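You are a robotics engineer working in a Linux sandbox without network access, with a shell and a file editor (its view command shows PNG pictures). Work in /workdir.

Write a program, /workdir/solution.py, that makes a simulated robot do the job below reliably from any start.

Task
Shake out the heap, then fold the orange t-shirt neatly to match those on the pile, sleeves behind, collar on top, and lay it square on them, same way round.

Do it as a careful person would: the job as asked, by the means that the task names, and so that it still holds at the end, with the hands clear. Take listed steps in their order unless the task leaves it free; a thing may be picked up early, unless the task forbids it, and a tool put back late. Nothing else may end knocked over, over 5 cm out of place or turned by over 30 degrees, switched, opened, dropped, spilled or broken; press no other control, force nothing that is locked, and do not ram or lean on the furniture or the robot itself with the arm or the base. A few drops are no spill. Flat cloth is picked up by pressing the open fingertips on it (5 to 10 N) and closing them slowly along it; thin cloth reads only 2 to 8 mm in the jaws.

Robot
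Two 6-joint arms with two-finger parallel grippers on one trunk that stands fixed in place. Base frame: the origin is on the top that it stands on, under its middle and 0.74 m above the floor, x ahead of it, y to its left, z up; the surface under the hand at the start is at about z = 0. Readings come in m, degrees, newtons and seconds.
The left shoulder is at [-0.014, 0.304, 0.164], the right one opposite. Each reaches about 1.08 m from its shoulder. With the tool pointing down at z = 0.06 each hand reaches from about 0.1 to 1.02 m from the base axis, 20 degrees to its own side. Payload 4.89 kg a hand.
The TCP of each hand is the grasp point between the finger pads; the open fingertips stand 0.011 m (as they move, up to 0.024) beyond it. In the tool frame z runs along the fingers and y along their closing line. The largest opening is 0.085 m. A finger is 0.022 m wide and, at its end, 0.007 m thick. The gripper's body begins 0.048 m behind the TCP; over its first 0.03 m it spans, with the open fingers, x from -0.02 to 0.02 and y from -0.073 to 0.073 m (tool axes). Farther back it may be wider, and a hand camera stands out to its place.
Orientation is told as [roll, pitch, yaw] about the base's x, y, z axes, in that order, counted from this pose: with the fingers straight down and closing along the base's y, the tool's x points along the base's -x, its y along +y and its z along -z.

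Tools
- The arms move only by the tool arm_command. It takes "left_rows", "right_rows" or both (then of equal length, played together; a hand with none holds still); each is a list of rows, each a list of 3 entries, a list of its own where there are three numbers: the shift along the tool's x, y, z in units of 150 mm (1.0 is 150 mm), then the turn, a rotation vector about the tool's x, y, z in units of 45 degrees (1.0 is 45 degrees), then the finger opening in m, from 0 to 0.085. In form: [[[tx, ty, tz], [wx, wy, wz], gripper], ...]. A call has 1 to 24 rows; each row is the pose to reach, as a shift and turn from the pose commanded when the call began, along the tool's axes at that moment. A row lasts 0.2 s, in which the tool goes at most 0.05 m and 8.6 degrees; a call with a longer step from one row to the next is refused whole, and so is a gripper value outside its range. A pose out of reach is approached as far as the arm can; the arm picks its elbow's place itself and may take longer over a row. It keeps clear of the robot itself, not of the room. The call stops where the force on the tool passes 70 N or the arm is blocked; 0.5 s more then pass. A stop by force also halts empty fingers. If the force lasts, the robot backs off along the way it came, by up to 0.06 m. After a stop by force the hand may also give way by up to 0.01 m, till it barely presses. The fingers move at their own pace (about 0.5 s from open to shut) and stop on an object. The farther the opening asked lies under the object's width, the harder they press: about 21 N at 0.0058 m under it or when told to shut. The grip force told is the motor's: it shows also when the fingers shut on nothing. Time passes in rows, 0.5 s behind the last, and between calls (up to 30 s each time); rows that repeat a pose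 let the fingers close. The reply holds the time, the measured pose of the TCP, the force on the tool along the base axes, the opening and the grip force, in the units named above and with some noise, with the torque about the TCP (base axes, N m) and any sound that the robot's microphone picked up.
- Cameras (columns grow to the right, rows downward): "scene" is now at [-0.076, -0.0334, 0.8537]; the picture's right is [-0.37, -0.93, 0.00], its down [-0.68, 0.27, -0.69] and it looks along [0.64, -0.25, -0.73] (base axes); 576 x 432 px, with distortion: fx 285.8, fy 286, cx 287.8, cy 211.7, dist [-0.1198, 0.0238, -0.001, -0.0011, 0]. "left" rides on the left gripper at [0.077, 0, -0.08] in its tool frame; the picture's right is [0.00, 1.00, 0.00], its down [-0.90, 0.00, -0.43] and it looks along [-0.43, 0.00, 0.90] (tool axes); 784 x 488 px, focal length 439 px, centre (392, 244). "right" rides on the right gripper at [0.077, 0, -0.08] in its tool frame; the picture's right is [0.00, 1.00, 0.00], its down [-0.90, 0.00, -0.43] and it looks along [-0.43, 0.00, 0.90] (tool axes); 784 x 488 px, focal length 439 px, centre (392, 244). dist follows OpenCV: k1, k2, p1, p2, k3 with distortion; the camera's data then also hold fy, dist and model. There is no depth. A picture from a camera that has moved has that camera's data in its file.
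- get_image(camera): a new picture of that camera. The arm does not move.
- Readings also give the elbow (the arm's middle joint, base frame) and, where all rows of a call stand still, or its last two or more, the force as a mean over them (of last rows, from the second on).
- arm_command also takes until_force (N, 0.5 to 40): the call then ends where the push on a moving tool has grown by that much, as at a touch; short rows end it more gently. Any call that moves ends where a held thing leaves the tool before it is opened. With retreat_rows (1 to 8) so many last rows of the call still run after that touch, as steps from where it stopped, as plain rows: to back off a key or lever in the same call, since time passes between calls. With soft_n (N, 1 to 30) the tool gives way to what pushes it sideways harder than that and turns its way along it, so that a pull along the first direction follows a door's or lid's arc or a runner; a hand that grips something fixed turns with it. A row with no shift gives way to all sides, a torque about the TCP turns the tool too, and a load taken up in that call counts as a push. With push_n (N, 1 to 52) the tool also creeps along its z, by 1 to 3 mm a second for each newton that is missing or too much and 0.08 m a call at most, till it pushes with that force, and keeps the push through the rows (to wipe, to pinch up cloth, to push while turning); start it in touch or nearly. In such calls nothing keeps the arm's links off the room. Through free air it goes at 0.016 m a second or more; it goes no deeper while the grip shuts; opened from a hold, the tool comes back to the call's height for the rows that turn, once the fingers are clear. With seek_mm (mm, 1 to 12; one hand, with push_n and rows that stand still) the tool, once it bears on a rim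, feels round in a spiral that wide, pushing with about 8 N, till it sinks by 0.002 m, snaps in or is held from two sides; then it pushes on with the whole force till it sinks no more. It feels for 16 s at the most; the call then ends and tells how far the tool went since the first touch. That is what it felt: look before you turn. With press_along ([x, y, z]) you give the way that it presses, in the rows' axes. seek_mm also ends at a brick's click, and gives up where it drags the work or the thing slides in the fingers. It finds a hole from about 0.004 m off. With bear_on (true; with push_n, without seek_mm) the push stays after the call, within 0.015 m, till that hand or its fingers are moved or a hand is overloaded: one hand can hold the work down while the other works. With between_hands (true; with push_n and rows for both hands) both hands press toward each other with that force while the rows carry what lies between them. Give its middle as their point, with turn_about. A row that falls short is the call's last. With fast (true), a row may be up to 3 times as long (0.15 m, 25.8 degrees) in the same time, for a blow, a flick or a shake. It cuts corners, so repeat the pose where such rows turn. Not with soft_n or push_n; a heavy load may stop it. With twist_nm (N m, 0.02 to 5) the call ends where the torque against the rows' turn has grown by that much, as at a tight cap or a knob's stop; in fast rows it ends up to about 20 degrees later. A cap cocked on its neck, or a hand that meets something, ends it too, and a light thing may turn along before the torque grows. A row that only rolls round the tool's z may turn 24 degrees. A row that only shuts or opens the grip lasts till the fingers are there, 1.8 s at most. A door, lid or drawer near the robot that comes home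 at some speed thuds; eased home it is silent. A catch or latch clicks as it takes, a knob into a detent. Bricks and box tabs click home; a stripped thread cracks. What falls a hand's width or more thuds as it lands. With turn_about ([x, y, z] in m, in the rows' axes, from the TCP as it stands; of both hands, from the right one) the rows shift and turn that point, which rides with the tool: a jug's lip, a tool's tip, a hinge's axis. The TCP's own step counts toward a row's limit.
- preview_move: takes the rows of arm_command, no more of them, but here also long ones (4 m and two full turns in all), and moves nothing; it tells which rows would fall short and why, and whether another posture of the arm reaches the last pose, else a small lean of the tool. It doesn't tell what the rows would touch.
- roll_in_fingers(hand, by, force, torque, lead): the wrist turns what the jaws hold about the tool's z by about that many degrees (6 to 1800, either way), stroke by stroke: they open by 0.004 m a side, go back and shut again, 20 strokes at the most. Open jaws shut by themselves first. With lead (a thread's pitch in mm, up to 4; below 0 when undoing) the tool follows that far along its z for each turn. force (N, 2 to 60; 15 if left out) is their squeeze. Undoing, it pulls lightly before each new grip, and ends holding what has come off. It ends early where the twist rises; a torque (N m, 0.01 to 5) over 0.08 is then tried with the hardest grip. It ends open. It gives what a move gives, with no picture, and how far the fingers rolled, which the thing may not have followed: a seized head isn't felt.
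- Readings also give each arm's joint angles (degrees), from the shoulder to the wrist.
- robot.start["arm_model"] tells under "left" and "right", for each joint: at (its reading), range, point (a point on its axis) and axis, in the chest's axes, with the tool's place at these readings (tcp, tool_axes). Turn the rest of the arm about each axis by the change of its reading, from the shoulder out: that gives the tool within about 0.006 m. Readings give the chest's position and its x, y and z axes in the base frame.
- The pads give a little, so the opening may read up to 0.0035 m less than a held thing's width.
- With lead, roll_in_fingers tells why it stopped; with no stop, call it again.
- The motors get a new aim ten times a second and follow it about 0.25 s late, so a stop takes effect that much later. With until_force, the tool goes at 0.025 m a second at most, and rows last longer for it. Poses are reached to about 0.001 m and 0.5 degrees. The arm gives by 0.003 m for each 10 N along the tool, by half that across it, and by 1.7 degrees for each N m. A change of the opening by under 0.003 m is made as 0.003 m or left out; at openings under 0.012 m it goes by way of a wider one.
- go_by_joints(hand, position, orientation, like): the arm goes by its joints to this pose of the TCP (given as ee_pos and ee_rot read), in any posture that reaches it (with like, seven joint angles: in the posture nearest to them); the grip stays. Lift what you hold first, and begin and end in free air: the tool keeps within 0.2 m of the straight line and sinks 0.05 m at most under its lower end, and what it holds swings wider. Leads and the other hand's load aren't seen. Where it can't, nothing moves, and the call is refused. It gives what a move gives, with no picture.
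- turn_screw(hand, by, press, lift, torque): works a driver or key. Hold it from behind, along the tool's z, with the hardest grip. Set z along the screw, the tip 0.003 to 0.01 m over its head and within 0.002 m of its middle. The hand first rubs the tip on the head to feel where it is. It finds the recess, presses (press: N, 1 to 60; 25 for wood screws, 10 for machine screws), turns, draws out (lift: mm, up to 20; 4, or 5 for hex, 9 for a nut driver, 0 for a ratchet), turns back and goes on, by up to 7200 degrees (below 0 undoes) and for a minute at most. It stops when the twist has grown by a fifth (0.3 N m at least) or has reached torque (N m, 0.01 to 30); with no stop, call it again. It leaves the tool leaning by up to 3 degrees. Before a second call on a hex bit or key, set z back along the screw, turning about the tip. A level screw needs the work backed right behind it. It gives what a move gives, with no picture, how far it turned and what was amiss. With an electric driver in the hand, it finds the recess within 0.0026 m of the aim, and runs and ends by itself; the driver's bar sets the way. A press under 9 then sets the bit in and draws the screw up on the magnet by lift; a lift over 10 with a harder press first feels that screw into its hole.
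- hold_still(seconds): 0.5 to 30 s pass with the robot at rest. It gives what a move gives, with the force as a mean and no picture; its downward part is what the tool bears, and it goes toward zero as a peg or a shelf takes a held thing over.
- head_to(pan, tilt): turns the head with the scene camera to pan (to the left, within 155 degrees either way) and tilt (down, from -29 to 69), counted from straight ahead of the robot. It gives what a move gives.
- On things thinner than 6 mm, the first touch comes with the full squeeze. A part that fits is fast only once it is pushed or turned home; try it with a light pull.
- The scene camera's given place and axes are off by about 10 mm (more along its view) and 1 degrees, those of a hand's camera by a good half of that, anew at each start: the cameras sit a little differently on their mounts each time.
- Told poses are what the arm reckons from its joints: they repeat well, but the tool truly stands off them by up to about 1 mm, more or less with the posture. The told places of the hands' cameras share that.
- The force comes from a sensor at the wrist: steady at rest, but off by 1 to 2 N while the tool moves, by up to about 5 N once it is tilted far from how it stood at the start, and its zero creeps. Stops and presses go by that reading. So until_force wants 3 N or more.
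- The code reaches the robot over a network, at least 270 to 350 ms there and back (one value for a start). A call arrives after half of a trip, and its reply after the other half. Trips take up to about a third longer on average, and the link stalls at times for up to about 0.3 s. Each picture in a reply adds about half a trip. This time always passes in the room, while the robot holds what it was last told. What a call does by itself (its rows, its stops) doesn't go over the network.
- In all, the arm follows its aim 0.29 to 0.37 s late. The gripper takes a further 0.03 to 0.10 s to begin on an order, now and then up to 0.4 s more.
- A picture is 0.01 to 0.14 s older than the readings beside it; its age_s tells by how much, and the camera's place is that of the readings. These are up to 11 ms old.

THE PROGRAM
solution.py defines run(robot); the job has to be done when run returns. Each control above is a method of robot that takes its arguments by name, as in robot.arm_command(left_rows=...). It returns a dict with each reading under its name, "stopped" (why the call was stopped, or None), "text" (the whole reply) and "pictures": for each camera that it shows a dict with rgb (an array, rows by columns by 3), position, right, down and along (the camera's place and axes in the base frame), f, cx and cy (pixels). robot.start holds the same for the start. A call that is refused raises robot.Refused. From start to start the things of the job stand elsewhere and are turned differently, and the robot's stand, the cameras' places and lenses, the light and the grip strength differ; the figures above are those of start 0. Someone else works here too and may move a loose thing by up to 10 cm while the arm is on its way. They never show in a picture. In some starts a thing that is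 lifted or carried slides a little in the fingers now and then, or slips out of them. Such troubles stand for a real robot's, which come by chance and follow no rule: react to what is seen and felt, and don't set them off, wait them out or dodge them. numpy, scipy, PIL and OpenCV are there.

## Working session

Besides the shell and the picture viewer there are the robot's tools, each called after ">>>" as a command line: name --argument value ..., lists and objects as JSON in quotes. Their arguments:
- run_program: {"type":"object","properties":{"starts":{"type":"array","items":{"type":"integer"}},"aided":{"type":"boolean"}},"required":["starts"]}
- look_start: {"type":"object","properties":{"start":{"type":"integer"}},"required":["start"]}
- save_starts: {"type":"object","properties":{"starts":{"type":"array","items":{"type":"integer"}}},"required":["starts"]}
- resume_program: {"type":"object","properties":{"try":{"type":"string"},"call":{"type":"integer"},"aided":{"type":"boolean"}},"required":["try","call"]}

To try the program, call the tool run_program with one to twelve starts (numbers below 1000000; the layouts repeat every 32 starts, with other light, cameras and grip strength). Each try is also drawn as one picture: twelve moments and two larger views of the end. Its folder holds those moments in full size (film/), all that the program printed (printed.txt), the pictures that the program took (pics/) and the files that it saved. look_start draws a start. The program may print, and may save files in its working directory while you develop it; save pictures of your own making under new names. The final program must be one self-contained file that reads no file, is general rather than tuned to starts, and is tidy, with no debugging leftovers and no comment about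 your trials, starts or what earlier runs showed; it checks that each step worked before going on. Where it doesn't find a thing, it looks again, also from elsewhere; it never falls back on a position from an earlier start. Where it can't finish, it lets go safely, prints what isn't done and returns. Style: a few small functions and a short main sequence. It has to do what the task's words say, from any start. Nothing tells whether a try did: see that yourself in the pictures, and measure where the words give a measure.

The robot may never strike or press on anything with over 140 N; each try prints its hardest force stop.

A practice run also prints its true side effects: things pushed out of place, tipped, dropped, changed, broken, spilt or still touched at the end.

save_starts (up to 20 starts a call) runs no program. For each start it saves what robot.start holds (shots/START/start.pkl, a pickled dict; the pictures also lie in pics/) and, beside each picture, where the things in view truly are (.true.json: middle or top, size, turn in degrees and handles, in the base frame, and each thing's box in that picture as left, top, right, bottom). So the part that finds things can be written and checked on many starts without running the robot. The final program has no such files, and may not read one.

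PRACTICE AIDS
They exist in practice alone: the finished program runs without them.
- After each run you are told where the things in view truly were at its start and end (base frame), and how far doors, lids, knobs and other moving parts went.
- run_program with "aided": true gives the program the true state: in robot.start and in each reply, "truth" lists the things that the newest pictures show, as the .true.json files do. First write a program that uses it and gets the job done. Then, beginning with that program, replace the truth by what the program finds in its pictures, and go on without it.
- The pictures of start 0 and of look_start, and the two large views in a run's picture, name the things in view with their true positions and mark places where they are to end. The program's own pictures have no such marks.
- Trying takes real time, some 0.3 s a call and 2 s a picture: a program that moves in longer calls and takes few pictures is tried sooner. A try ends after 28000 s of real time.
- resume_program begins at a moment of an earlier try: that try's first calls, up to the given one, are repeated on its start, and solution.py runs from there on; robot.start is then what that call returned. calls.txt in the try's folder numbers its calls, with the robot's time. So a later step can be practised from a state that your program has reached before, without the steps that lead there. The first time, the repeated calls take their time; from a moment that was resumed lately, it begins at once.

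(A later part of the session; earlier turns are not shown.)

```bash
cd /workdir; sed -n 1,420p solution.py
```

```text
"""Shakes out a t-shirt, folds it like those on the pile and lays it on them."""
import contextlib
import itertools

import cv2
import numpy as np
from scipy import ndimage, optimize
from scipy.spatial.transform import Rotation

HANDS, BOTH, RIGHT = ("left", "right"), [0, 1], [1]
UP, RISE = np.eye(3)[2], np.eye(6)[2]
OPEN = 0.085


class Trouble(Exception):
    """A step did not work."""


class Cramped(Trouble):
    """The arms have no room for a move, so it was not begun."""


class Moved(Trouble):
    """The shirt is not where it was seen, or the fingers found nothing there."""


def unit(angle):
    return np.stack([np.cos(angle), np.sin(angle)], -1)


def heading(v):
    return np.arctan2(v[..., 1], v[..., 0])


def norm(v):
    return np.linalg.norm(v, axis=-1)


def wrap(angle):
    return (angle + np.pi) % (2 * np.pi) - np.pi


def place(frame, points):
    """Base coordinates of (across, along) points in frames (x, y, heading of 'along')."""
    frame, points = np.asarray(frame, float)[..., None, :], np.asarray(points, float)
    return frame[..., :2] + points[..., :1] * unit(frame[..., 2] - np.pi / 2) + points[..., 1:] * unit(frame[..., 2])


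def local(frame, points):
    return (points - frame[:2]) @ unit(frame[2] - np.array([np.pi / 2, 0])).T


# ---------------------------------------------------------------- pictures

CELL = 0.002
CORNER = np.array([-0.3, -1.0])
FINGER = np.array([(165, 315), (262, 315), (262, 410), (235, 488), (10, 488)])
GRID = np.stack(np.meshgrid(np.arange(700), np.arange(850)), -1) * CELL + CORNER


def sample(image, points):
    cells = np.clip(np.round((points - CORNER) / CELL).astype(int), 0, np.array(image.shape[::-1]) - 1)
    return image[cells[..., 1], cells[..., 0]]


def corrected(pic, fix):
    axes = np.array([pic["right"], pic["down"], pic["along"]])
    right, down, along = Rotation.from_rotvec(fix[3:]).as_matrix() @ axes
    return dict(pic, position=pic["position"] + fix[:3] @ axes, right=right, down=down, along=along)


def in_picture(pic, points):
    rays = (points - pic["position"]) @ np.array([pic["right"], pic["down"], pic["along"]]).T
    return [pic["cx"], pic["cy"]] + pic["f"] * rays[..., :2] / np.maximum(rays[..., 2:], 0.02)


def read(image, pic, points):
    return ndimage.map_coordinates(image, in_picture(pic, points).T[::-1], order=1)


def tints(pic):
    """Per pixel: how red, how yellow and how bright it is."""
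    log = np.log(cv2.GaussianBlur(pic["rgb"].astype("f4"), (0, 0), 1.0) + 4)
    return np.dstack([log[..., 0] - log[..., 1], log[..., 0] - log[..., 2], log[..., 0]])


def colour_cast(pics):
    """The camera's tint, read off its grey fingers."""
    return np.min([np.median(tints(pic)[400:470, np.r_[110:160, 625:675]], axis=(0, 1)) for pic in pics], axis=0) * [1, 1, 0]


def colours(pic):
    """Masks of a hand camera's picture: orange cloth, wood, white, and what is not screened off."""
    red, yellow, bright = (tints(pic) - pic["cast"]).transpose(2, 0, 1)
    free = np.ones(red.shape, "u1")
    for screen in (FINGER, FINGER * [-1, 1] + [783, 0], *pic.get("blind", [])):
        cv2.fillConvexPoly(free, cv2.convexHull(screen.astype("i4")), 0)
    free = free > 0
    warm = free & (yellow > 0.17) & (bright > 3.5)
    cloth = warm & (yellow > 0.5) & (0.7 * red + 0.3 * yellow > np.interp(np.exp(bright), [150, 200, 255], [0.48, 0.39, 0.31]))
    return cloth, warm & ~cloth, free & ~warm & (bright > 4.3), free


def from_above(pics, height):
    """The masks on a level plane, each place taken from the picture that sees it best."""
    best, masks = np.zeros(GRID.shape[:2]), np.zeros((*GRID.shape[:2], 4), bool)
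    for pic in pics:
        pixels = in_picture(pic, np.dstack([GRID, np.full(best.shape, height)])).astype("f4")
        seen = cv2.remap(np.dstack(colours(pic)).astype("f4"), pixels, None, cv2.INTER_LINEAR) > 0.5
        worth = seen @ [1, 1, 0.2, 0.2] / (1 + norm(GRID - pic["position"][:2]))
        masks[worth > best] = seen[worth > best]
        best = np.maximum(best, worth)
    cloth, wood, white, seen = masks.transpose(2, 0, 1)
    disc = cv2.getStructuringElement(cv2.MORPH_ELLIPSE, (51, 51))
    cloth = ndimage.binary_opening(cloth, iterations=2)
    white = white & ndimage.binary_fill_holes(cv2.morphologyEx(cloth.astype("u1"), cv2.MORPH_CLOSE, disc))
    return ndimage.binary_fill_holes(ndimage.binary_closing(cloth | white, iterations=2)), wood, white, seen


def parts(mask, least=0.004):
    labels, _ = ndimage.label(ndimage.binary_opening(mask, iterations=2))
    areas = np.bincount(labels.ravel()) * CELL ** 2
    return [labels == k for k in np.argsort(-areas) if k and areas[k] > least]


def grain(pic, spots, size):
    """The wood's pattern at this scale, and the spots at which it shows."""
    blur, log = size * pic["f"] / pic["position"][2], np.log(pic["rgb"][..., 1:].sum(-1) + 8.0)
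    cloth, _, _, free = colours(pic)
    clear = ndimage.distance_transform_edt(np.pad((free & ~cloth & (log > 4.6))[1:-1, 1:-1], 1))
    return cv2.GaussianBlur(log, (0, 0), blur) - cv2.GaussianBlur(log, (0, 0), 2.5 * blur), read(clear, pic, spots) > 4 * blur + 8


def calibrate(pics):
    """How each hand camera sits on its mount, from the table's grain in pictures that they took by turns."""
    top, fix = ndimage.binary_erosion(ndimage.binary_closing(from_above(pics[-2:], 0.0)[1], iterations=3), iterations=10), np.zeros(12)
    for step in (5, 3, 2):
        spots = GRID[::step, ::step][top[::step, ::step]] @ np.eye(2, 3)
        patterns, shown = zip(*(grain(pic, spots, 0.0017 * (step - 1)) for pic in pics))
        shown = np.array(shown) & (np.sum(shown, axis=0) > 1)

        def misfit(x):
            values = np.zeros(shown.shape)
            for k, pic in enumerate(pics):
                values[k, shown[k]] = read(patterns[k], corrected(pic, x.reshape(2, 6)[k % 2]), spots[shown[k]])
            errors = values - values.sum(0) / np.maximum(shown.sum(0), 1)
            return np.append(np.arctan(errors[shown] / 0.01), x / 0.002)
        fix = optimize.least_squares(misfit, fix, x_scale=0.01, max_nfev=15, ftol=1e-4).x
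    return fix.reshape(2, 6)


def find_table(cloth, wood, seen):
    """A frame on the table's far right corner, with 'along' pointing over the far edge."""
    tops = parts(ndimage.binary_opening(ndimage.binary_closing(cloth | wood, iterations=3), iterations=6), 0.1)
    if not tops:
        return None
    rim = GRID[tops[0] & ~ndimage.binary_erosion(tops[0]) & ndimage.binary_erosion(seen, iterations=10)]

    def edge(angle):
        reach = rim @ unit(angle)
        counts, bins = np.histogram(reach, np.arange(GRID[tops[0]].mean(0) @ unit(angle) + 0.1, 1.5, 0.002))
        counts = np.convolve(counts, [1, 2, 3, 2, 1], "same")
        return counts.max(), bins[counts.argmax()] + 0.001
    angle = max(np.radians(np.arange(-25, 65, 0.5)), key=lambda a: edge(a)[0] + edge(a - np.pi / 2)[0])
    return np.array([*(edge(angle)[1] * unit(angle) + edge(angle - np.pi / 2)[1] * unit(angle - np.pi / 2)), angle])


class Shape:
    """The silhouette of a piece of cloth, with the middle of its round print if that shows."""

    def __init__(self, mask, white):
        self.points, self.area = GRID[mask], mask.sum() * CELL ** 2
        self.centre = self.points.mean(0)
        self.field = CELL * (ndimage.distance_transform_edt(mask) - ndimage.distance_transform_edt(~mask))
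        self.hull = cv2.convexHull(self.points.astype("f4"))[:, 0].astype(float)
        self.white = GRID[ndimage.binary_opening(white & (self.field > 0.006))]
        prints = parts(ndimage.binary_fill_holes(ndimage.binary_closing(white & mask, iterations=3)), 0.002)
        self.emblem = GRID[prints[0]].mean(0) if prints else None

    def depth(self, points):
        """How far the points lie inside the outline."""
        return ndimage.map_coordinates(self.field, np.moveaxis((points - CORNER) / CELL, -1, 0)[::-1], order=1, mode="nearest")

    def inset(self, point, depth):
        """The place nearest to the point that lies this far inside the outline."""
        inner = self.points[sample(self.field, self.points) >= min(depth, self.field.max())]
        return inner[norm(inner - point).argmin()]

    def corner(self, frame, way):
        """The outline's farthest point in this direction of the frame."""
        return self.hull[(local(frame, self.hull) @ way).argmax()]

    def ends(self):
        gaps = norm(self.hull[:, None] - self.hull)
        return self.hull[list(np.unravel_index(gaps.argmax(), gaps.shape))]

    def side(self):
        """The two tips that look most like a cuff and a corner of the hem, with the armpit between, and their misfit."""
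        around = np.vstack([radius * unit(np.arange(24) * np.pi / 12) for radius in (0.03, 0.05)])
        blunt = np.maximum((self.depth(self.hull[:, None] + around) > 0).mean(1) - 0.27, 0)
        gaps = -self.depth(np.linspace(self.hull[:, None], self.hull[None], 13, axis=2))
        misfit = abs(gaps - np.interp(np.linspace(0, 1, 13), [0, 0.3, 1], [0, 0.05, 0])).mean(-1) / 0.01
        misfit += abs(norm(self.hull[:, None] - self.hull) - 0.385) / 0.05 + (blunt[:, None] + blunt) / 0.15
        return self.hull[list(np.unravel_index(misfit.argmin(), misfit.shape))], misfit.min()

    def rectangle(self, near):
        """The frame and size of the rectangle that the shape fills best, headed about as given."""
        def bounds(angle):
            return np.percentile(local(np.array([0, 0, angle]), self.points[::3]), [1, 99], axis=0)
        angle = min(near + np.radians(np.arange(-45, 45)), key=lambda a: np.ptp(bounds(a), axis=0).prod())
        return np.array([*place([0, 0, angle], [bounds(angle).mean(0)])[0], angle]), np.ptp(bounds(angle), axis=0) / 0.98

    def match(self, outline, near=None, within=0.012):
        """The share of the outline that can be laid on the shape's own, and the frame that does it."""
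        headings = np.radians(np.arange(0, 360, 4)) if near is None else near + np.radians(np.arange(-60, 61, 4))
        spots = self.centre + np.stack(np.meshgrid(*[np.arange(-0.15, 0.151, 0.012)] * 2), -1).reshape(-1, 2)
        frames = np.vstack([np.c_[spots - 0.28 * unit(angle), np.full(len(spots), angle)] for angle in headings])
        normals = np.gradient(outline, axis=0)[:, ::-1] * [1, -1]
        normals *= ((within + 0.006) * np.sign(normals[:, 0] @ outline[:, 0]) / norm(normals))[:, None]
        inner, outer = (sample(self.field, place(frames, (outline + k * normals)[::2])) for k in (-1, 1))
        return self.refine(outline, frames[((inner > 0) & (outer < 0)).sum(1).argmax()], within)

    def refine(self, outline, frame, within=0.012):
        for scale in (1.6 * within, 0.5 * within):
            frame = optimize.least_squares(lambda f: self.depth(place(f, outline)), frame, loss="cauchy", f_scale=scale).x
        return np.mean(abs(self.depth(place(frame, outline))) < within), frame


# ---------------------------------------------------------------- the shirt's pattern
# Places on the shirt are (across, along), from the middle of its hem toward its collar.

def dense(corners, step=0.012):
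    corners = np.array(corners, float)
    run = np.append(0, np.cumsum(norm(np.diff(corners, axis=0))))
    return np.stack([np.interp(np.arange(0, run[-1], step), run, c) for c in corners.T], -1)


def filled(points):
    """Places spread over the area that the points span."""
    hull = cv2.convexHull(np.array(points, "f4"))[:, 0]
    rim = dense([*hull, hull[0]], 0.09)
    return np.vstack([hull, rim, (rim[::2] + rim.mean(0)) / 2, rim.mean(0)])


FOLD, LENGTH = 0.098, 0.49
PACKET = np.array([0.207, 0.24])
EMBLEM, NAPE, CUFF, HEM = np.array([(0, 0.322), (0, 0.48), (0.25, 0.368), (0.163, 0.018)])
SHOULDER_GRIPS = np.array([(-0.14, 0.446), (0.14, 0.446)])
FOLD_GRIPS = np.array([(FOLD + 0.006, 0.461), (FOLD + 0.004, 0.015)])
SHOULDER = dense([NAPE, (0.03, 0.483), (0.055, 0.495), (0.07, 0.485), (0.152, 0.455)], 0.006)
SLEEVE = dense([(0.16, 0.452), (0.28, 0.378), (0.222, 0.28)])
WAIST = dense([(0, 0), (0.175, 0), (0.175, 0.12)])
BODY = np.vstack([WAIST, dense([(0.175, 0.12), (0.175, 0.2)]), SHOULDER[-6::-2]])
OPEN_SIDE = dense([(0.06, 0.005), (0.177, 0.005), (0.177, 0.29), (0.218, 0.28), (0.272, 0.38), (0.16, 0.455), (0.058, 0.498)])
FOLDED_SIDE = dense([(0.03, 0.005), (FOLD, 0.005), (FOLD, 0.476), (0.058, 0.498)])


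def mirror(points, side):
    return np.asarray(points) * [side, 1]


def whole(half, other, side=1):
    """The outline with the first half on this side."""
    return np.vstack([mirror(other, -side)[::-1], mirror(half, side)])


# ---------------------------------------------------------------- the arms' reach
# A pose is the fingertips' x, y, z, the yaw, and the wrist's lean toward x and y (degrees).
# A stance is the left and the right hand's pose, and a path is a row of stances.

SHOULDERS = np.array([[0.06, 0.42, 0.164], [0.06, -0.42, 0.164]])
REST = np.array([[0.4, 0.34, 0.42, 45, 0, 0], [0.45, -0.3, 0.42, -45, 0, 0]])
MAST = np.array([-0.05, 0.0])
POSTS = np.vstack([SHOULDERS * [1, 1, 0], [0, 0, 0.1]])
DOWN = np.diag([-1.0, 1.0, -1.0])
TIP = 0.0245
HAND = [(0, 0.022, -0.012), (0, -0.022, -0.012), (0, 0.036, -0.09), (0, -0.036, -0.09), (0.077, 0, -0.11), (0, 0, -0.17)]
RADII = np.array([0.016, 0.016, 0.036, 0.036, 0.033, 0.045, 0.055, 0.055, 0.055, 0.045, 0.045, 0.045, 0.06, 0.065, 0.055, 0.055, 0.07])
SHY = RADII + np.array([0.022, 0.022, 0.012, 0.012] + [0.006] * 9 + [0.04, 0.03, 0.015, 0.015])
LEANS = np.vstack([[0, 0], *[size * unit(np.arange(8) * np.pi / 4) for size in (14, 28, 42)]])
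TWISTS = (0, 90, 180, 270)
PILE_TOP = 0.041
STEPS = 3


def tool_axes(poses):
    flat = np.reshape(poses, (-1, np.shape(poses)[-1]))
    lean = Rotation.from_rotvec(np.c_[-flat[:, 5], flat[:, 4], 0 * flat[:, 4]], degrees=True).as_matrix()
    yaw = Rotation.from_rotvec(flat[:, 3:4] * UP, degrees=True).as_matrix()
    return (lean @ yaw @ DOWN).reshape(*np.shape(poses)[:-1], 3, 3)


def leaned(poses, leans):
    """The poses with a lean added, given across and along the fingers' closing line."""
    ahead = unit(np.radians(poses[..., 3]))
    added = leans[..., :1] * ahead + leans[..., 1:] * ahead[..., ::-1] * [-1, 1]
    return poses + np.concatenate([0 * added, 0 * added, added], -1)


def arm_balls(hand, poses):
    """The middles of balls that cover the arm, and the room that its joints have left."""
    axes, shoulder, side = tool_axes(poses), SHOULDERS[hand], 2 * hand - 1
    tip, z = poses[..., :3], axes[..., 2]
    wrist = tip - (TIP + 0.242) * z
    radius = norm((wrist - shoulder)[..., :2])
    swing = heading(wrist - shoulder) - side * np.arcsin(np.minimum(0.134 / radius, 1))
    across = np.stack([-np.sin(swing), np.cos(swing), 0 * swing], -1)
    link = np.cross(z, across)
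    knuckle = wrist - 0.1 * link / norm(link)[..., None]
    forearm = knuckle - side * 0.134 * across
    span = norm(forearm - shoulder)[..., None]
    line, rise = (forearm - shoulder) / span, (span ** 2 + 0.425 ** 2 - 0.392 ** 2) / (2 * span)
    elbow = shoulder + rise * line + np.sqrt(np.maximum(0.425 ** 2 - rise ** 2, 0)) * np.cross(line, across)
    balls = [tip + axes @ spot for spot in HAND] + [wrist, knuckle]
    balls += [forearm + share * (elbow - forearm) for share in np.linspace(0, 1, 5)]
    balls += [elbow + share * (shoulder - elbow) + side * 0.137 * across for share in np.linspace(0, 1, 4)]
    roll = np.radians(poses[..., 3]) - swing
    roll += wrap(heading(-np.einsum("...i,...ij", link, axes)) - roll)
    limits = [0.81 - span[..., 0], span[..., 0] - 0.2, radius - 0.19, 0.1 * (3.03 - abs(roll)), 0.002 * (55 - norm(poses[..., 4:]))]
    own = norm(np.stack(balls[:7], -2) - balls[-1][..., None, :]) - [0.1, 0.1, 0.135, 0.135, 0.105, 0.17, 0.22]
    return np.stack(balls, -2), np.concatenate([np.stack(limits, -1), own], -1)


def arms_gaps(left, right):
    pairs = ((left, right), (right, left))
    return np.concatenate([(norm(a[..., :9, None, :] - b[..., None, :, :]) - SHY - SHY[:9, None]).min(-1) for a, b in pairs], -1)


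def shortfall(gaps):
    return 100 * np.maximum(0.008 - gaps.min(-1), 0)


def crossing(paths):
    return 10 * np.maximum(paths[..., 1, 1] - paths[..., 0, 1], 0).mean(-1)


def awkward(leans):
    """The cost of leaning otherwise than wished while cloth is taken or put down."""
    return (norm(leans) / 32) ** 4


class Room:
    """What is known of the table, the wall with its bins at the table's end, and the pile."""

    def __init__(self):
        self.table = self.pile = self.pile_size = None
        self.random = np.random.default_rng(0)

    def off_pile(self, points):
        excess = abs(local(self.pile, points)) - self.pile_size / 2
        return norm(np.maximum(excess, 0)) + np.minimum(excess.max(-1), 0)

    def pile_box(self):
        corners = place(self.pile, np.array([(1, 1), (1, -1), (-1, -1), (-1, 1)]) * (self.pile_size / 2 + 0.015))
        return np.vstack([np.c_[corners, np.full(4, height)] for height in (0, PILE_TOP)])

    def ground(self, points):
        return PILE_TOP * (self.off_pile(points) < 0.01)

    def inside(self, points):
        """How far the points lie from the table's edges; it reaches at least to behind the right arm's foot."""
        spots = local(self.table, points)
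        return np.minimum(-spots.max(-1), spots[..., 1] - local(self.table, POSTS[1, :2])[1] + 0.08)

    def free(self, points):
        """How much bare table there is around the points."""
        posts = (norm(points[..., None, :] - POSTS[:, :2]) - [0.1, 0.1, 0.07]).min(-1)
        return np.min([self.inside(points), self.off_pile(points) - 0.015, posts, points[..., 0] + 0.03], axis=0)

    def clearance(self, hand, poses):
        """The arm's balls, and the room that they and its joints have left."""
        balls, slack = arm_balls(hand, poses)
        flat, height = balls[..., :2], balls[..., 2]
        foot = np.maximum(norm(flat) - 0.072, height - 0.12)
        gaps = np.min([foot, norm(flat - MAST) - 0.06, norm(flat - SHOULDERS[1 - hand, :2]) - 0.17], axis=0)
        gaps[..., 2:] = np.minimum(gaps, height)[..., 2:]
        if self.table is not None:
            wall = (self.table[:2] - flat) @ unit(self.table[2] - np.pi / 2) + 0.01
            bins = np.stack([wall - 0.11, abs(height - 0.46) - 0.1], -1)
            gaps = np.min([gaps, wall, norm(np.maximum(bins, 0)) + np.minimum(bins.max(-1), 0)], axis=0)
        if self.pile is not None:
            pile = np.hypot(np.maximum(self.off_pile(flat[..., :5, :]) - 0.015, 0), np.maximum(height[..., :5] - PILE_TOP + 0.012, 0))
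            gaps[..., :5] = np.minimum(gaps[..., :5], pile)
        return balls, np.concatenate([gaps - RADII, slack], -1)

    def curtain(self, left, right, load):
        """How far cloth that hangs from the loaded hands stays from the arms and the table's edges."""
        a, b = ((left, right)[hand][..., :2, :].mean(-2, keepdims=True) for hand in (load[0], load[-1]))
        off = np.concatenate([left[..., 8:, :], right[..., 8:, :], POSTS + 0 * a], -2) - a
        share = np.clip((off * (b - a))[..., :2].sum(-1) / (norm((b - a)[..., :2]) ** 2 + 1e-9), 0, 1)
        off -= share[..., None] * (b - a)
        gaps = np.hypot(norm(off[..., :2]), np.maximum(off[..., 2], 0)) - np.r_[RADII[8:], RADII[8:], 0.08, 0.08, 0.05]
        gaps = np.concatenate([gaps, self.inside(a[..., :2]), self.inside(b[..., :2])], -1)
        return (gaps - 0.02 + np.maximum(0.16 - a[..., 2], 0)) / 2

    def gaps(self, stances, load=()):
        (left, left_gaps), (right, right_gaps) = (self.clearance(hand, stances[..., hand, :]) for hand in BOTH)
        cloth = [self.curtain(left, right, load)] if load else []
        return np.concatenate([left_gaps, right_gaps, arms_gaps(left, right), *cloth], -1)

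    def ease(self, wished, give, load=()):
        """Bends a path as little as it takes to keep the arms clear; gives it, its cost and its narrowest gap."""
        count, nudges = len(wished), np.tile([1e-4] * 3 + [0.02] * 3, 2)
        units = np.eye(12).reshape(12, 1, 2, 6) * give
        basis = leaned(wished + (units[:, :, :1] if load == BOTH else units) * [1, 1, 1, 0, 0, 0], units[..., 4:]) - wished
        basis = basis.reshape(12, count, 12)
        finer = np.maximum(1 - abs(np.arange(2 * count - 1)[:, None] / 2 - np.arange(count)), 0)

        def bent(x):
            return wished.reshape(count, 12) + np.einsum("nk,knd->nd", x.reshape(count, 12), basis)

        def cost(x):
            tried = finer @ bent(x) + np.eye(13, 12, -1)[:, None] * nudges
            strain = (np.minimum(self.gaps(tried.reshape(13, -1, 2, 6), load) - 0.012, 0) ** 2).sum(-1) / 0.01 ** 2
            slope = np.einsum("nd,knd->nk", finer.T @ (strain[1:] - strain[0]).T / nudges, basis)
            steps = np.diff(x.reshape(count, 12), axis=0, prepend=0, append=0)
            return strain[0].sum() + 0.05 * x @ x + 0.5 * (steps ** 2).sum(), (slope - np.diff(steps, axis=0)).ravel() + 0.1 * x
        best = optimize.minimize(cost, np.zeros(give.size), jac=True, bounds=[(-4, 4)] * give.size, options={"maxfun": 70, "ftol": 1e-3})
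        path = bent(best.x).reshape(count, 2, 6)
        return path, best.fun, self.gaps(divided(path, 0.03, 8), load).min()
```

```bash
cd /workdir; sed -n 420,780p solution.py
```

```text
        return path, best.fun, self.gaps(divided(path, 0.03, 8), load).min()

    def rough(self, hand, poses):
        """For rows of key poses, a pinch first: the cost of each row at its best leans, and the arm's balls."""
        balls, gaps = self.clearance(hand, poses)
        costs = shortfall(gaps)
        for key in range(poses.shape[1]):
            tight, leans = np.nonzero(costs[:, key])[0], LEANS if key else LEANS[abs(LEANS[:, 1]) < 1]
            if len(tight):
                tried, gaps = self.clearance(hand, leaned(poses[tight, key, None], leans))
                cost = shortfall(gaps) + awkward(leans) * (0.1 if 0 < key < poses.shape[1] - 1 else 1)
                balls[tight, key], costs[tight, key] = tried[np.arange(len(tight)), cost.argmin(1)], cost.min(1)
        return costs.sum(1), balls

    def rate(self, tracks, askew):
        """Rough costs and key stances for each way that the hands can share these tracks; askew is the cost of a crosswise grip."""
        load, arms = BOTH[2 - tracks.shape[2]:], {}
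        for hand, grip, twist in itertools.product(load, range(len(load)), TWISTS):
            poses = tracks[:, :, grip].copy()
            roll = poses[..., 3] + twist - np.degrees(heading(poses[..., :2] - SHOULDERS[hand, :2])) + 20 * (2 * hand - 1)
            poses[..., 3] += twist - 360 * np.round(roll.mean(1) / 360)[:, None]
            costs, balls = self.rough(hand, poses)
            arms.setdefault((hand, grip), []).append((poses, costs + askew * (twist % 180 > 0), balls))
        if load == BOTH:
            pairs = [pair for grip in BOTH for pair in itertools.product(arms[0, grip], arms[1, 1 - grip])]
        else:
            idle = 0 * tracks[:, :, 0] + REST[0]
            pairs = [((idle, 0, arm_balls(0, idle)[0]), arm) for arm in arms[1, 0]]
        stances = np.array([np.stack([a[0], b[0]], 2) for a, b in pairs])
        costs = [a[1] + b[1] for a, b in pairs] + crossing(stances) + (np.ptp(tracks[:, :, 0, 3], axis=1) / 90) ** 3
        for cost, (a, b), hopeful in zip(costs, pairs, costs < costs.min(0) + 12):
            left, right = a[2][hopeful], b[2][hopeful]
            cost[hopeful] += (shortfall(arms_gaps(left, right)) + shortfall(self.curtain(left, right, load))).sum(1)
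            cost[~hopeful] += 30
        return costs, stances

    def plan(self, tracks, askew, extra=0):
        """The easiest of these tracks: its number, and its path from over the pinch on, with STEPS stances to each key."""
        costs, ways = self.rate(tracks, askew)
        extra, options = extra + 0 * costs, []
        order = np.argsort(costs + extra + 2 * costs.argsort(0).argsort(0), axis=None)
        for count, way in enumerate(zip(*np.unravel_index(order[:24], costs.shape))):
            keys = np.vstack([ways[way][:1] + 0.13 * RISE, ways[way]])
            wished = np.vstack([*(np.linspace(a, b, STEPS, endpoint=False) for a, b in zip(keys, keys[1:])), keys[-1:]])
            give = freedom(wished, 0.12)
            give[STEPS] *= [0, 0, 0, 0, 1, 0]
            give[4 * STEPS:, :, :3] *= 0.3
            path, cost, gap = self.ease(wished, give, BOTH[2 - tracks.shape[2]:])
            cost = cost / 10 - 200 * min(gap, 0) + crossing(path) + awkward((path - wished)[[STEPS, -1], :, 4:]).sum()
            crosswise = abs(np.sin(np.radians(keys[0, :, 3] - tracks[way[1], 0, 0, 3])))[2 - tracks.shape[2]:].sum()
            options += [(cost + askew * crosswise + extra[way], way[1], path)] * bool(gap > -0.012)
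            if options and (cost < 0.8 and not crosswise > 0.5 or count > 10):
                break
        if not options:
            raise Cramped("the arms cannot make that move")
        return min(options, key=lambda option: option[0])[1:]

    def choose(self, footprint, tracks, askew):
        """Six frames on the table where this footprint has room and the tracks that go with it are easy, and their costs."""
        footprint = filled(footprint)
        frames = np.dstack([place(self.table, self.random.uniform(-0.8, 0, (5000, 6, 2))), self.random.uniform(-np.pi, np.pi, (5000, 6))])
        for count, errors in ((60, [0]), (24, [0]), (16, [0]), (7, 0.02 * unit(np.arange(4) * np.pi / 2) @ np.eye(2, 3))):
            cramped = 100 * np.maximum(0.025 - self.free(place(frames, footprint)).min(-1), 0)
            kept = np.argsort(cramped + self.random.uniform(0, 1.5, cramped.shape), axis=0)[:count], np.arange(6)
            frames, first = frames[kept].reshape(-1, 3), tracks(frames[kept].reshape(-1, 3))[0]
            later = sum(self.rate(track, askew)[0].min(0) for track in tracks(np.vstack([frames + error for error in errors]))[1:])
            overhang = 300 * np.maximum(0.02 - self.inside(first[:, -1, :, :2]), 0).max(1)
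            costs = cramped[kept].ravel() + overhang + later.reshape(len(errors), -1).mean(0)
            total = costs + self.rate(first, askew)[0].min(0)
            outdone = ((total < total[:, None]) & (abs(wrap(frames[:, 2] - frames[:, 2:])) < 0.4)).sum(1) > 2
            order = np.argsort(total + 10 * outdone)[:6]
            best = frames[order]
            scatter = np.linspace(0, 1.2, count // 2 + 1)[:, None, None]
            frames = best + scatter * self.random.normal(0, [0.02, 0.02, 0.1], (len(scatter), 6, 3))
        return best, costs[order]


def freedom(path, share):
    """How far each number of a path may readily give: the place by a share of its height, and the lean."""
    return np.minimum(path[..., 2:3], 0.4) * [share, share, share / 2, 0, 0, 0] + [0, 0, 0, 0, 20, 20]


def track(frames, spots, twist=90):
    """Poses from frames (track, key) and spots (key, grip: across, along, height, lean across, lean along)."""
    spots = np.array(spots, float)
    frames = np.broadcast_to(frames, (len(frames), len(spots), 3))
    yaw = np.degrees(np.unwrap(frames[..., 2:], axis=1)) + twist
    columns = [place(frames, spots[..., :2]), spots[..., 2:3], yaw[..., None], place(frames * [0, 0, 1], spots[..., 3:])]
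    return np.concatenate([np.broadcast_to(c, (len(frames), *spots.shape[:2], c.shape[-1])) for c in columns], -1)


def between(a, b, share=0.5):
    return a + share * np.concatenate([(b - a)[..., :2], wrap(b - a)[..., 2:]], -1)


def divided(stances, shift, turn):
    """The path through these stances in steps of at most this shift and turn."""
    legs = [stances[:1]]
    for a, b in zip(stances, stances[1:]):
        lean = norm((b - a)[:, 4:])
        count = max((lean + abs(b - a)[:, 3]).max() / turn, (norm((b - a)[:, :3]) + TIP * np.radians(lean)).max() / shift)
        legs.append(np.linspace(a, b, int(count) + 2)[1:])
    return np.vstack(legs)


# ---------------------------------------------------------------- the robot at work

class Cell:
    def __init__(self, robot):
        self.robot, self.state, self.room = robot, robot.start, Room()
        self.grip = np.full(2, OPEN)
        self.cast = self.fix = self.shirt = self.dropped_at = None
        self.moves_left = 40

    def reading(self, hand, name):
        return np.array(self.state[f"{HANDS[hand]}_{name}"])

    def axes(self, hand):
        return Rotation.from_euler("xyz", self.reading(hand, "ee_rot"), degrees=True).as_matrix() @ DOWN

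    def pose(self, hand):
        axes, joints = self.axes(hand), self.reading(hand, "joint angles")
        turn = np.cross(UP, -axes[:, 2])
        turn *= np.arccos(np.clip(-axes[2, 2], -1, 1)) / max(norm(turn), 1e-9)
        yaw = np.radians(joints[0] - joints[6]) * (2 * hand - 1)
        yaw += wrap(heading((Rotation.from_rotvec(-turn).as_matrix() @ axes @ DOWN)[:, 0]) - yaw)
        return np.array([*(self.reading(hand, "ee_pos") + TIP * axes[:, 2]), *np.degrees([yaw, turn[1], -turn[0]])])

    def stance(self):
        return np.array([self.pose(hand) for hand in BOTH])

    def load(self):
        return [hand for hand in BOTH if self.grip[hand] == 0]

    def holds(self, hand):
        return self.grip[hand] == 0 and self.reading(hand, "gripper_width") > 0.0012

    def send(self, path, hands=BOTH, **options):
        """One call along this path, with the fingers at their present setting."""
        for hand in hands:
            poses, axes = np.array(path)[:, hand], self.axes(hand)
            goals = tool_axes(poses)
            shifts = (poses[:, :3] - TIP * goals[:, :, 2] - self.reading(hand, "ee_pos")) @ axes / 0.15
            turns = Rotation.from_matrix(axes.T @ goals).as_rotvec(degrees=True) / 45
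            options[HANDS[hand] + "_rows"] = [[s.tolist(), t.tolist(), float(self.grip[hand])] for s, t in zip(shifts, turns)]
        try:
            self.state = self.robot.arm_command(**options)
        except self.robot.Refused as refusal:
            raise Trouble(f"a move was refused: {refusal}")
        if "passed its limit" in (self.state["stopped"] or ""):
            raise Trouble("a hand met something")

    def fingers(self, hands, opening, **options):
        self.grip[hands] = opening
        self.send([self.stance()], hands, **options)

    def follow(self, path):
        """Goes along the path, takes it up again where a call ends early, and tells whether it arrived."""
        setbacks = 0
        while len(path) and setbacks < 3:
            path = divided([self.stance(), *path], 0.047, 8)[1:]
            self.send(path[:24])
            if not all(map(self.holds, self.load())):
                raise Trouble("the shirt slipped from the fingers")
            off = norm((path[:24] - self.stance()) * [1, 1, 1, 0.002, 0.002, 0.002]).max(1)
            setbacks += off[-1] > 0.015
            path = path[len(off) if off[-1] <= 0.015 else min(off.argmin() + 1, len(off) - 1):]
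        return len(path) == 0

    def eased(self, stances, share):
        wished = divided([self.stance(), *stances], 0.07, 30)
        give = freedom(wished, share)
        give[0] = 0
        return self.room.ease(wished, give, self.load())

    def travel(self, goal):
        """Takes the empty hands to this stance: together or, where they would meet, one after the other."""
        now, options, self.grip[:] = self.stance(), [], OPEN
        ways = [[goal], [[goal[0], now[1]], goal], [[now[0], goal[1]], goal], [[REST[0], now[1]], [REST[0], goal[1]], goal], [REST, goal]]
        for way in ways:
            options.append(self.eased(np.array(way), 0.3))
            if options[-1][2] > min(0, self.room.gaps(np.array([now, goal])).min() - 0.005):
                break
        return self.follow(max(options, key=lambda option: option[2])[0][1:])

    # ------------------------------------------------------------ looking

    def picture(self, hand):
        pic = self.robot.get_image(camera=HANDS[hand])["pictures"][HANDS[hand]]
        return pic if self.fix is None else corrected(dict(pic, cast=self.cast[hand]), self.fix[hand])

    def watch_from(self, *poses):
        self.travel(np.array(poses, float))
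        return [self.picture(hand) for hand in BOTH]

    def overview(self, shift=0.0):
        return self.watch_from([0.42 - shift, -0.02 + shift, 0.47, 90, 0, 10], [0.42 - shift, -0.26 + shift, 0.47, -90, 0, -10])

    def survey(self):
        """Calibrates the hand cameras and finds the table and the pile."""
        pics = [self.robot.start["pictures"][name] for name in HANDS]
        pics += self.watch_from([0.38, 0.06, 0.33, 0, 0, 0], [0.42, -0.24, 0.33, 0, 0, 0])
        pics += self.watch_from([0.38, 0.06, 0.38, -80, 0, 0], [0.42, -0.24, 0.38, -135, 0, 0])
        pics += self.overview()
        self.cast = [colour_cast(pics[hand::2]) for hand in BOTH]
        pics = [dict(pic, cast=self.cast[k % 2]) for k, pic in enumerate(pics)]
        self.fix = calibrate(pics)
        pics = [corrected(pic, self.fix[k % 2]) for k, pic in enumerate(pics)]
        for shift in (0.08, 0.16, 0.0):
            cloth, wood, _, seen = from_above(pics[-2:], 0.0)
            if self.room.table is None:
                self.room.table = find_table(cloth, wood, seen)
            cloth, _, white, _ = from_above(pics, PILE_TOP)
            shapes = sorted((Shape(mask, white) for mask in parts(cloth, 0.015)), key=lambda s: (s.area > 0.1, -s.centre[1]))
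            if self.room.table is not None and any(self.measure_pile(shape.centre) for shape in shapes[:2]):
                return
            pics = self.overview(shift)
        raise Trouble("the table with its pile is not in view")

    def view_of(self, point):
        """A hand camera's picture from straight above this point."""
        hand = int(point[1] < -0.1)
        views = np.array([REST] * 19)
        views[:, hand] = [[*(point + 0.035 * unit(a)), 0.36, np.degrees(a), *(22 * unit(a))] for a in np.radians(np.arange(-135, 136, 15))]
        self.travel(views[(shortfall(self.room.gaps(views)) + abs(views[:, hand, 3] - self.pose(hand)[3]) / 1000).argmin()])
        return self.picture(hand)

    def without_pile(self, pic):
        return dict(pic, blind=[in_picture(pic, self.room.pile_box())])

    def look_down(self, point, height):
        """The cloth at this point, seen from close by."""
        pic = self.view_of(point)
        cloth, _, white, _ = from_above([pic if height > PILE_TOP / 2 else self.without_pile(pic)], height)
        masks = parts(cloth & (norm(GRID - point) < 0.3))
        return Shape(min(masks, key=lambda mask: norm(GRID[mask] - point).mean()), white) if masks else None

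    def measure_pile(self, near):
        shape = self.look_down(near, PILE_TOP - 0.01)
        if shape is None or shape.emblem is None:
            return False
        frame, size = shape.rectangle(heading(shape.emblem - shape.centre))
        if abs(size - PACKET).max() > 0.035 or shape.area < 0.85 * size.prod():
            return False
        self.room.pile, self.room.pile_size = frame, size
        return True

    def look(self):
        """The shirt as it lies now, with further views where its outline is hidden."""
        pics = self.overview()
        if from_above(pics, PILE_TOP)[1][self.room.off_pile(GRID) < -0.015].mean() > 0.08:
            self.measure_pile(self.room.pile[:2])
        for more in (True, True, False):
            cloth, wood, white, _ = from_above([self.without_pile(pic) for pic in pics], 0.006)
            masks = parts(cloth & (local(self.room.table, GRID).max(-1) < 0.04), 0.008)
            rim = ndimage.binary_dilation(masks[0], iterations=5) if masks else True
            hidden = parts(rim & ~cloth & ~wood & (self.room.free(GRID) > 0), 0.0002)
            if not (hidden and more):
                break
            pics.append(self.view_of(GRID[hidden[0]].mean(0)))
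        if not masks and (self.dropped_at is None or self.room.off_pile(self.dropped_at).min() > 0.05):
            raise Trouble("the shirt is not in view")
        self.shirt = Shape(masks[0], white) if masks else self.look_down(self.room.pile[:2], PILE_TOP)
        return self.shirt

    # ------------------------------------------------------------ handling cloth

    def aim(self, path, hands):
        """Hovers over the path's pinch and shifts it by as much as the cloth's edge is seen to be off from there."""
        if not self.travel(path[0]):
            raise Trouble("the hands did not get over the shirt")
        shifts = np.stack(np.meshgrid(*[np.arange(-0.04, 0.041, 0.004)] * 2), -1).reshape(-1, 2)
        for hand in hands:
            pose = path[STEPS, hand]
            cloth, _, _, seen = from_above([self.without_pile(self.picture(hand))], pose[2] + 0.003)
            near = seen & (norm(GRID - pose[:2]) < 0.05)
            if near.sum() > 400:
                wrong = ((sample(self.shirt.field, GRID[near] - shifts[:, None]) > 0) != cloth[near]).mean(1)
                best = (wrong + 2 * norm(shifts)).argmin()
                if wrong[best] > 0.2 or norm(shifts[best]) > 0.03:
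                    raise Moved("the shirt has been moved")
                path[1:STEPS + 2, hand, :2] += shifts[best]

    def pinch(self, path, hands=BOTH, opening=0.04, thickness=0.0017):
        """Presses the open fingertips on the cloth and closes them along it, anew where they took too few layers."""
        self.aim(path, hands)
        down, missing = path[1:STEPS + 1].copy(), hands
        down[-1, :, 2] += 0.011 * np.sin(np.radians(norm(down[-1, :, 4:])))
        self.grip[hands] = opening
        if not self.follow(down):
            raise Trouble("the hands did not get down to the shirt")
        for again in range(3):
            self.fingers(missing, 0, push_n=10)
            missing = [hand for hand in hands if self.reading(hand, "gripper_width") < thickness]
            if not missing or again == 2:
                break
            self.fingers(missing, opening + 0.015)
            down = np.array([self.stance()] * 2)
            for hand in missing:
                down[:, hand, :2] = self.shirt.inset(down[0, hand, :2], self.shirt.depth(down[:1, hand, :2])[0] + 0.005)
                down[:, hand, 2] += [0.02, 0.003]
            self.follow(down)
        if not all(map(self.holds, hands)):
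            self.release(hands)
            raise Moved("the fingers found no cloth")

    def release(self, hands=BOTH, sweep=(0, 0)):
        """Opens the fingers, brushes the cloth's edge flat with them if asked, and draws them back."""
        self.dropped_at = self.stance()[hands, :2]
        self.fingers(hands, 0.03)
        away = np.array([self.stance()] * 3)
        away[:, hands, :2] += sweep
        away[1:, hands, :3] -= 0.03 * tool_axes(away[0, hands])[..., 2]
        away[2, hands, 2] += 0.1
        self.follow(self.eased(away, 0.15)[0][1:])

    def let_go(self):
        """Lowers whatever the hands still hold toward the middle of the table, and opens them."""
        middle = GRID.reshape(-1, 2)[self.room.free(GRID).argmax()]
        for lowering in (True, True, False):
            self.grip[[hand for hand in self.load() if not self.holds(hand)]] = OPEN
            load, goal = self.load(), np.array([self.stance()] * 2)
            with contextlib.suppress(Trouble):
                if load and lowering and goal[0, load, 2].max() > 0.08:
                    goal[:, :, :2] += 0.7 * (middle - goal[0, load, :2].mean(0))
                    goal[1, load, 2] = 0.06
                    self.follow(self.eased(goal, 0.15)[0][1:])
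                if load:
                    self.release(load)

    def shake(self, depth):
        """Jerks the loaded hands down and up again, as far as the arms have room."""
        dips = self.stance() - np.linspace(0, depth, 5)[:, None, None] * RISE
        low = dips[np.cumprod(self.room.gaps(dips[1:]).min(-1) > -0.005).sum()]
        self.send([low, dips[0], low, dips[0], dips[0]], self.load(), fast=True)

    def stretch(self, path, limit):
        """Draws the hands apart till the cloth is taut; gives the path with the hands that far apart."""
        self.send(divided(self.eased(apart(self.stance()[None], limit), 0.03)[0], 0.047, 8)[1:25], until_force=3)
        span = norm(np.subtract(*self.stance()[:, :2])) - (0.015 if self.state["stopped"] else 0)
        return self.eased(apart(path, span), 0.03)[0][1:]


def apart(path, span):
    """The path with the hands at this distance from each other."""
    line = path[:, 0, :2] - path[:, 1, :2]
    step = (span / norm(line)[:, None] - 1) * line / 2
    return path + np.stack([step, -step], 1) @ np.eye(2, 6)


# ---------------------------------------------------------------- hanging the shirt up and laying it down

LIFT, HANG = STEPS + 1, 4 * STEPS + 1
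LOOSE, STRICT = 1, 5


def line_frame(a, b):
    """The frame between two grips, with b on its right."""
    return np.array([*(a + b) / 2, heading(b - a) + np.pi / 2])
```

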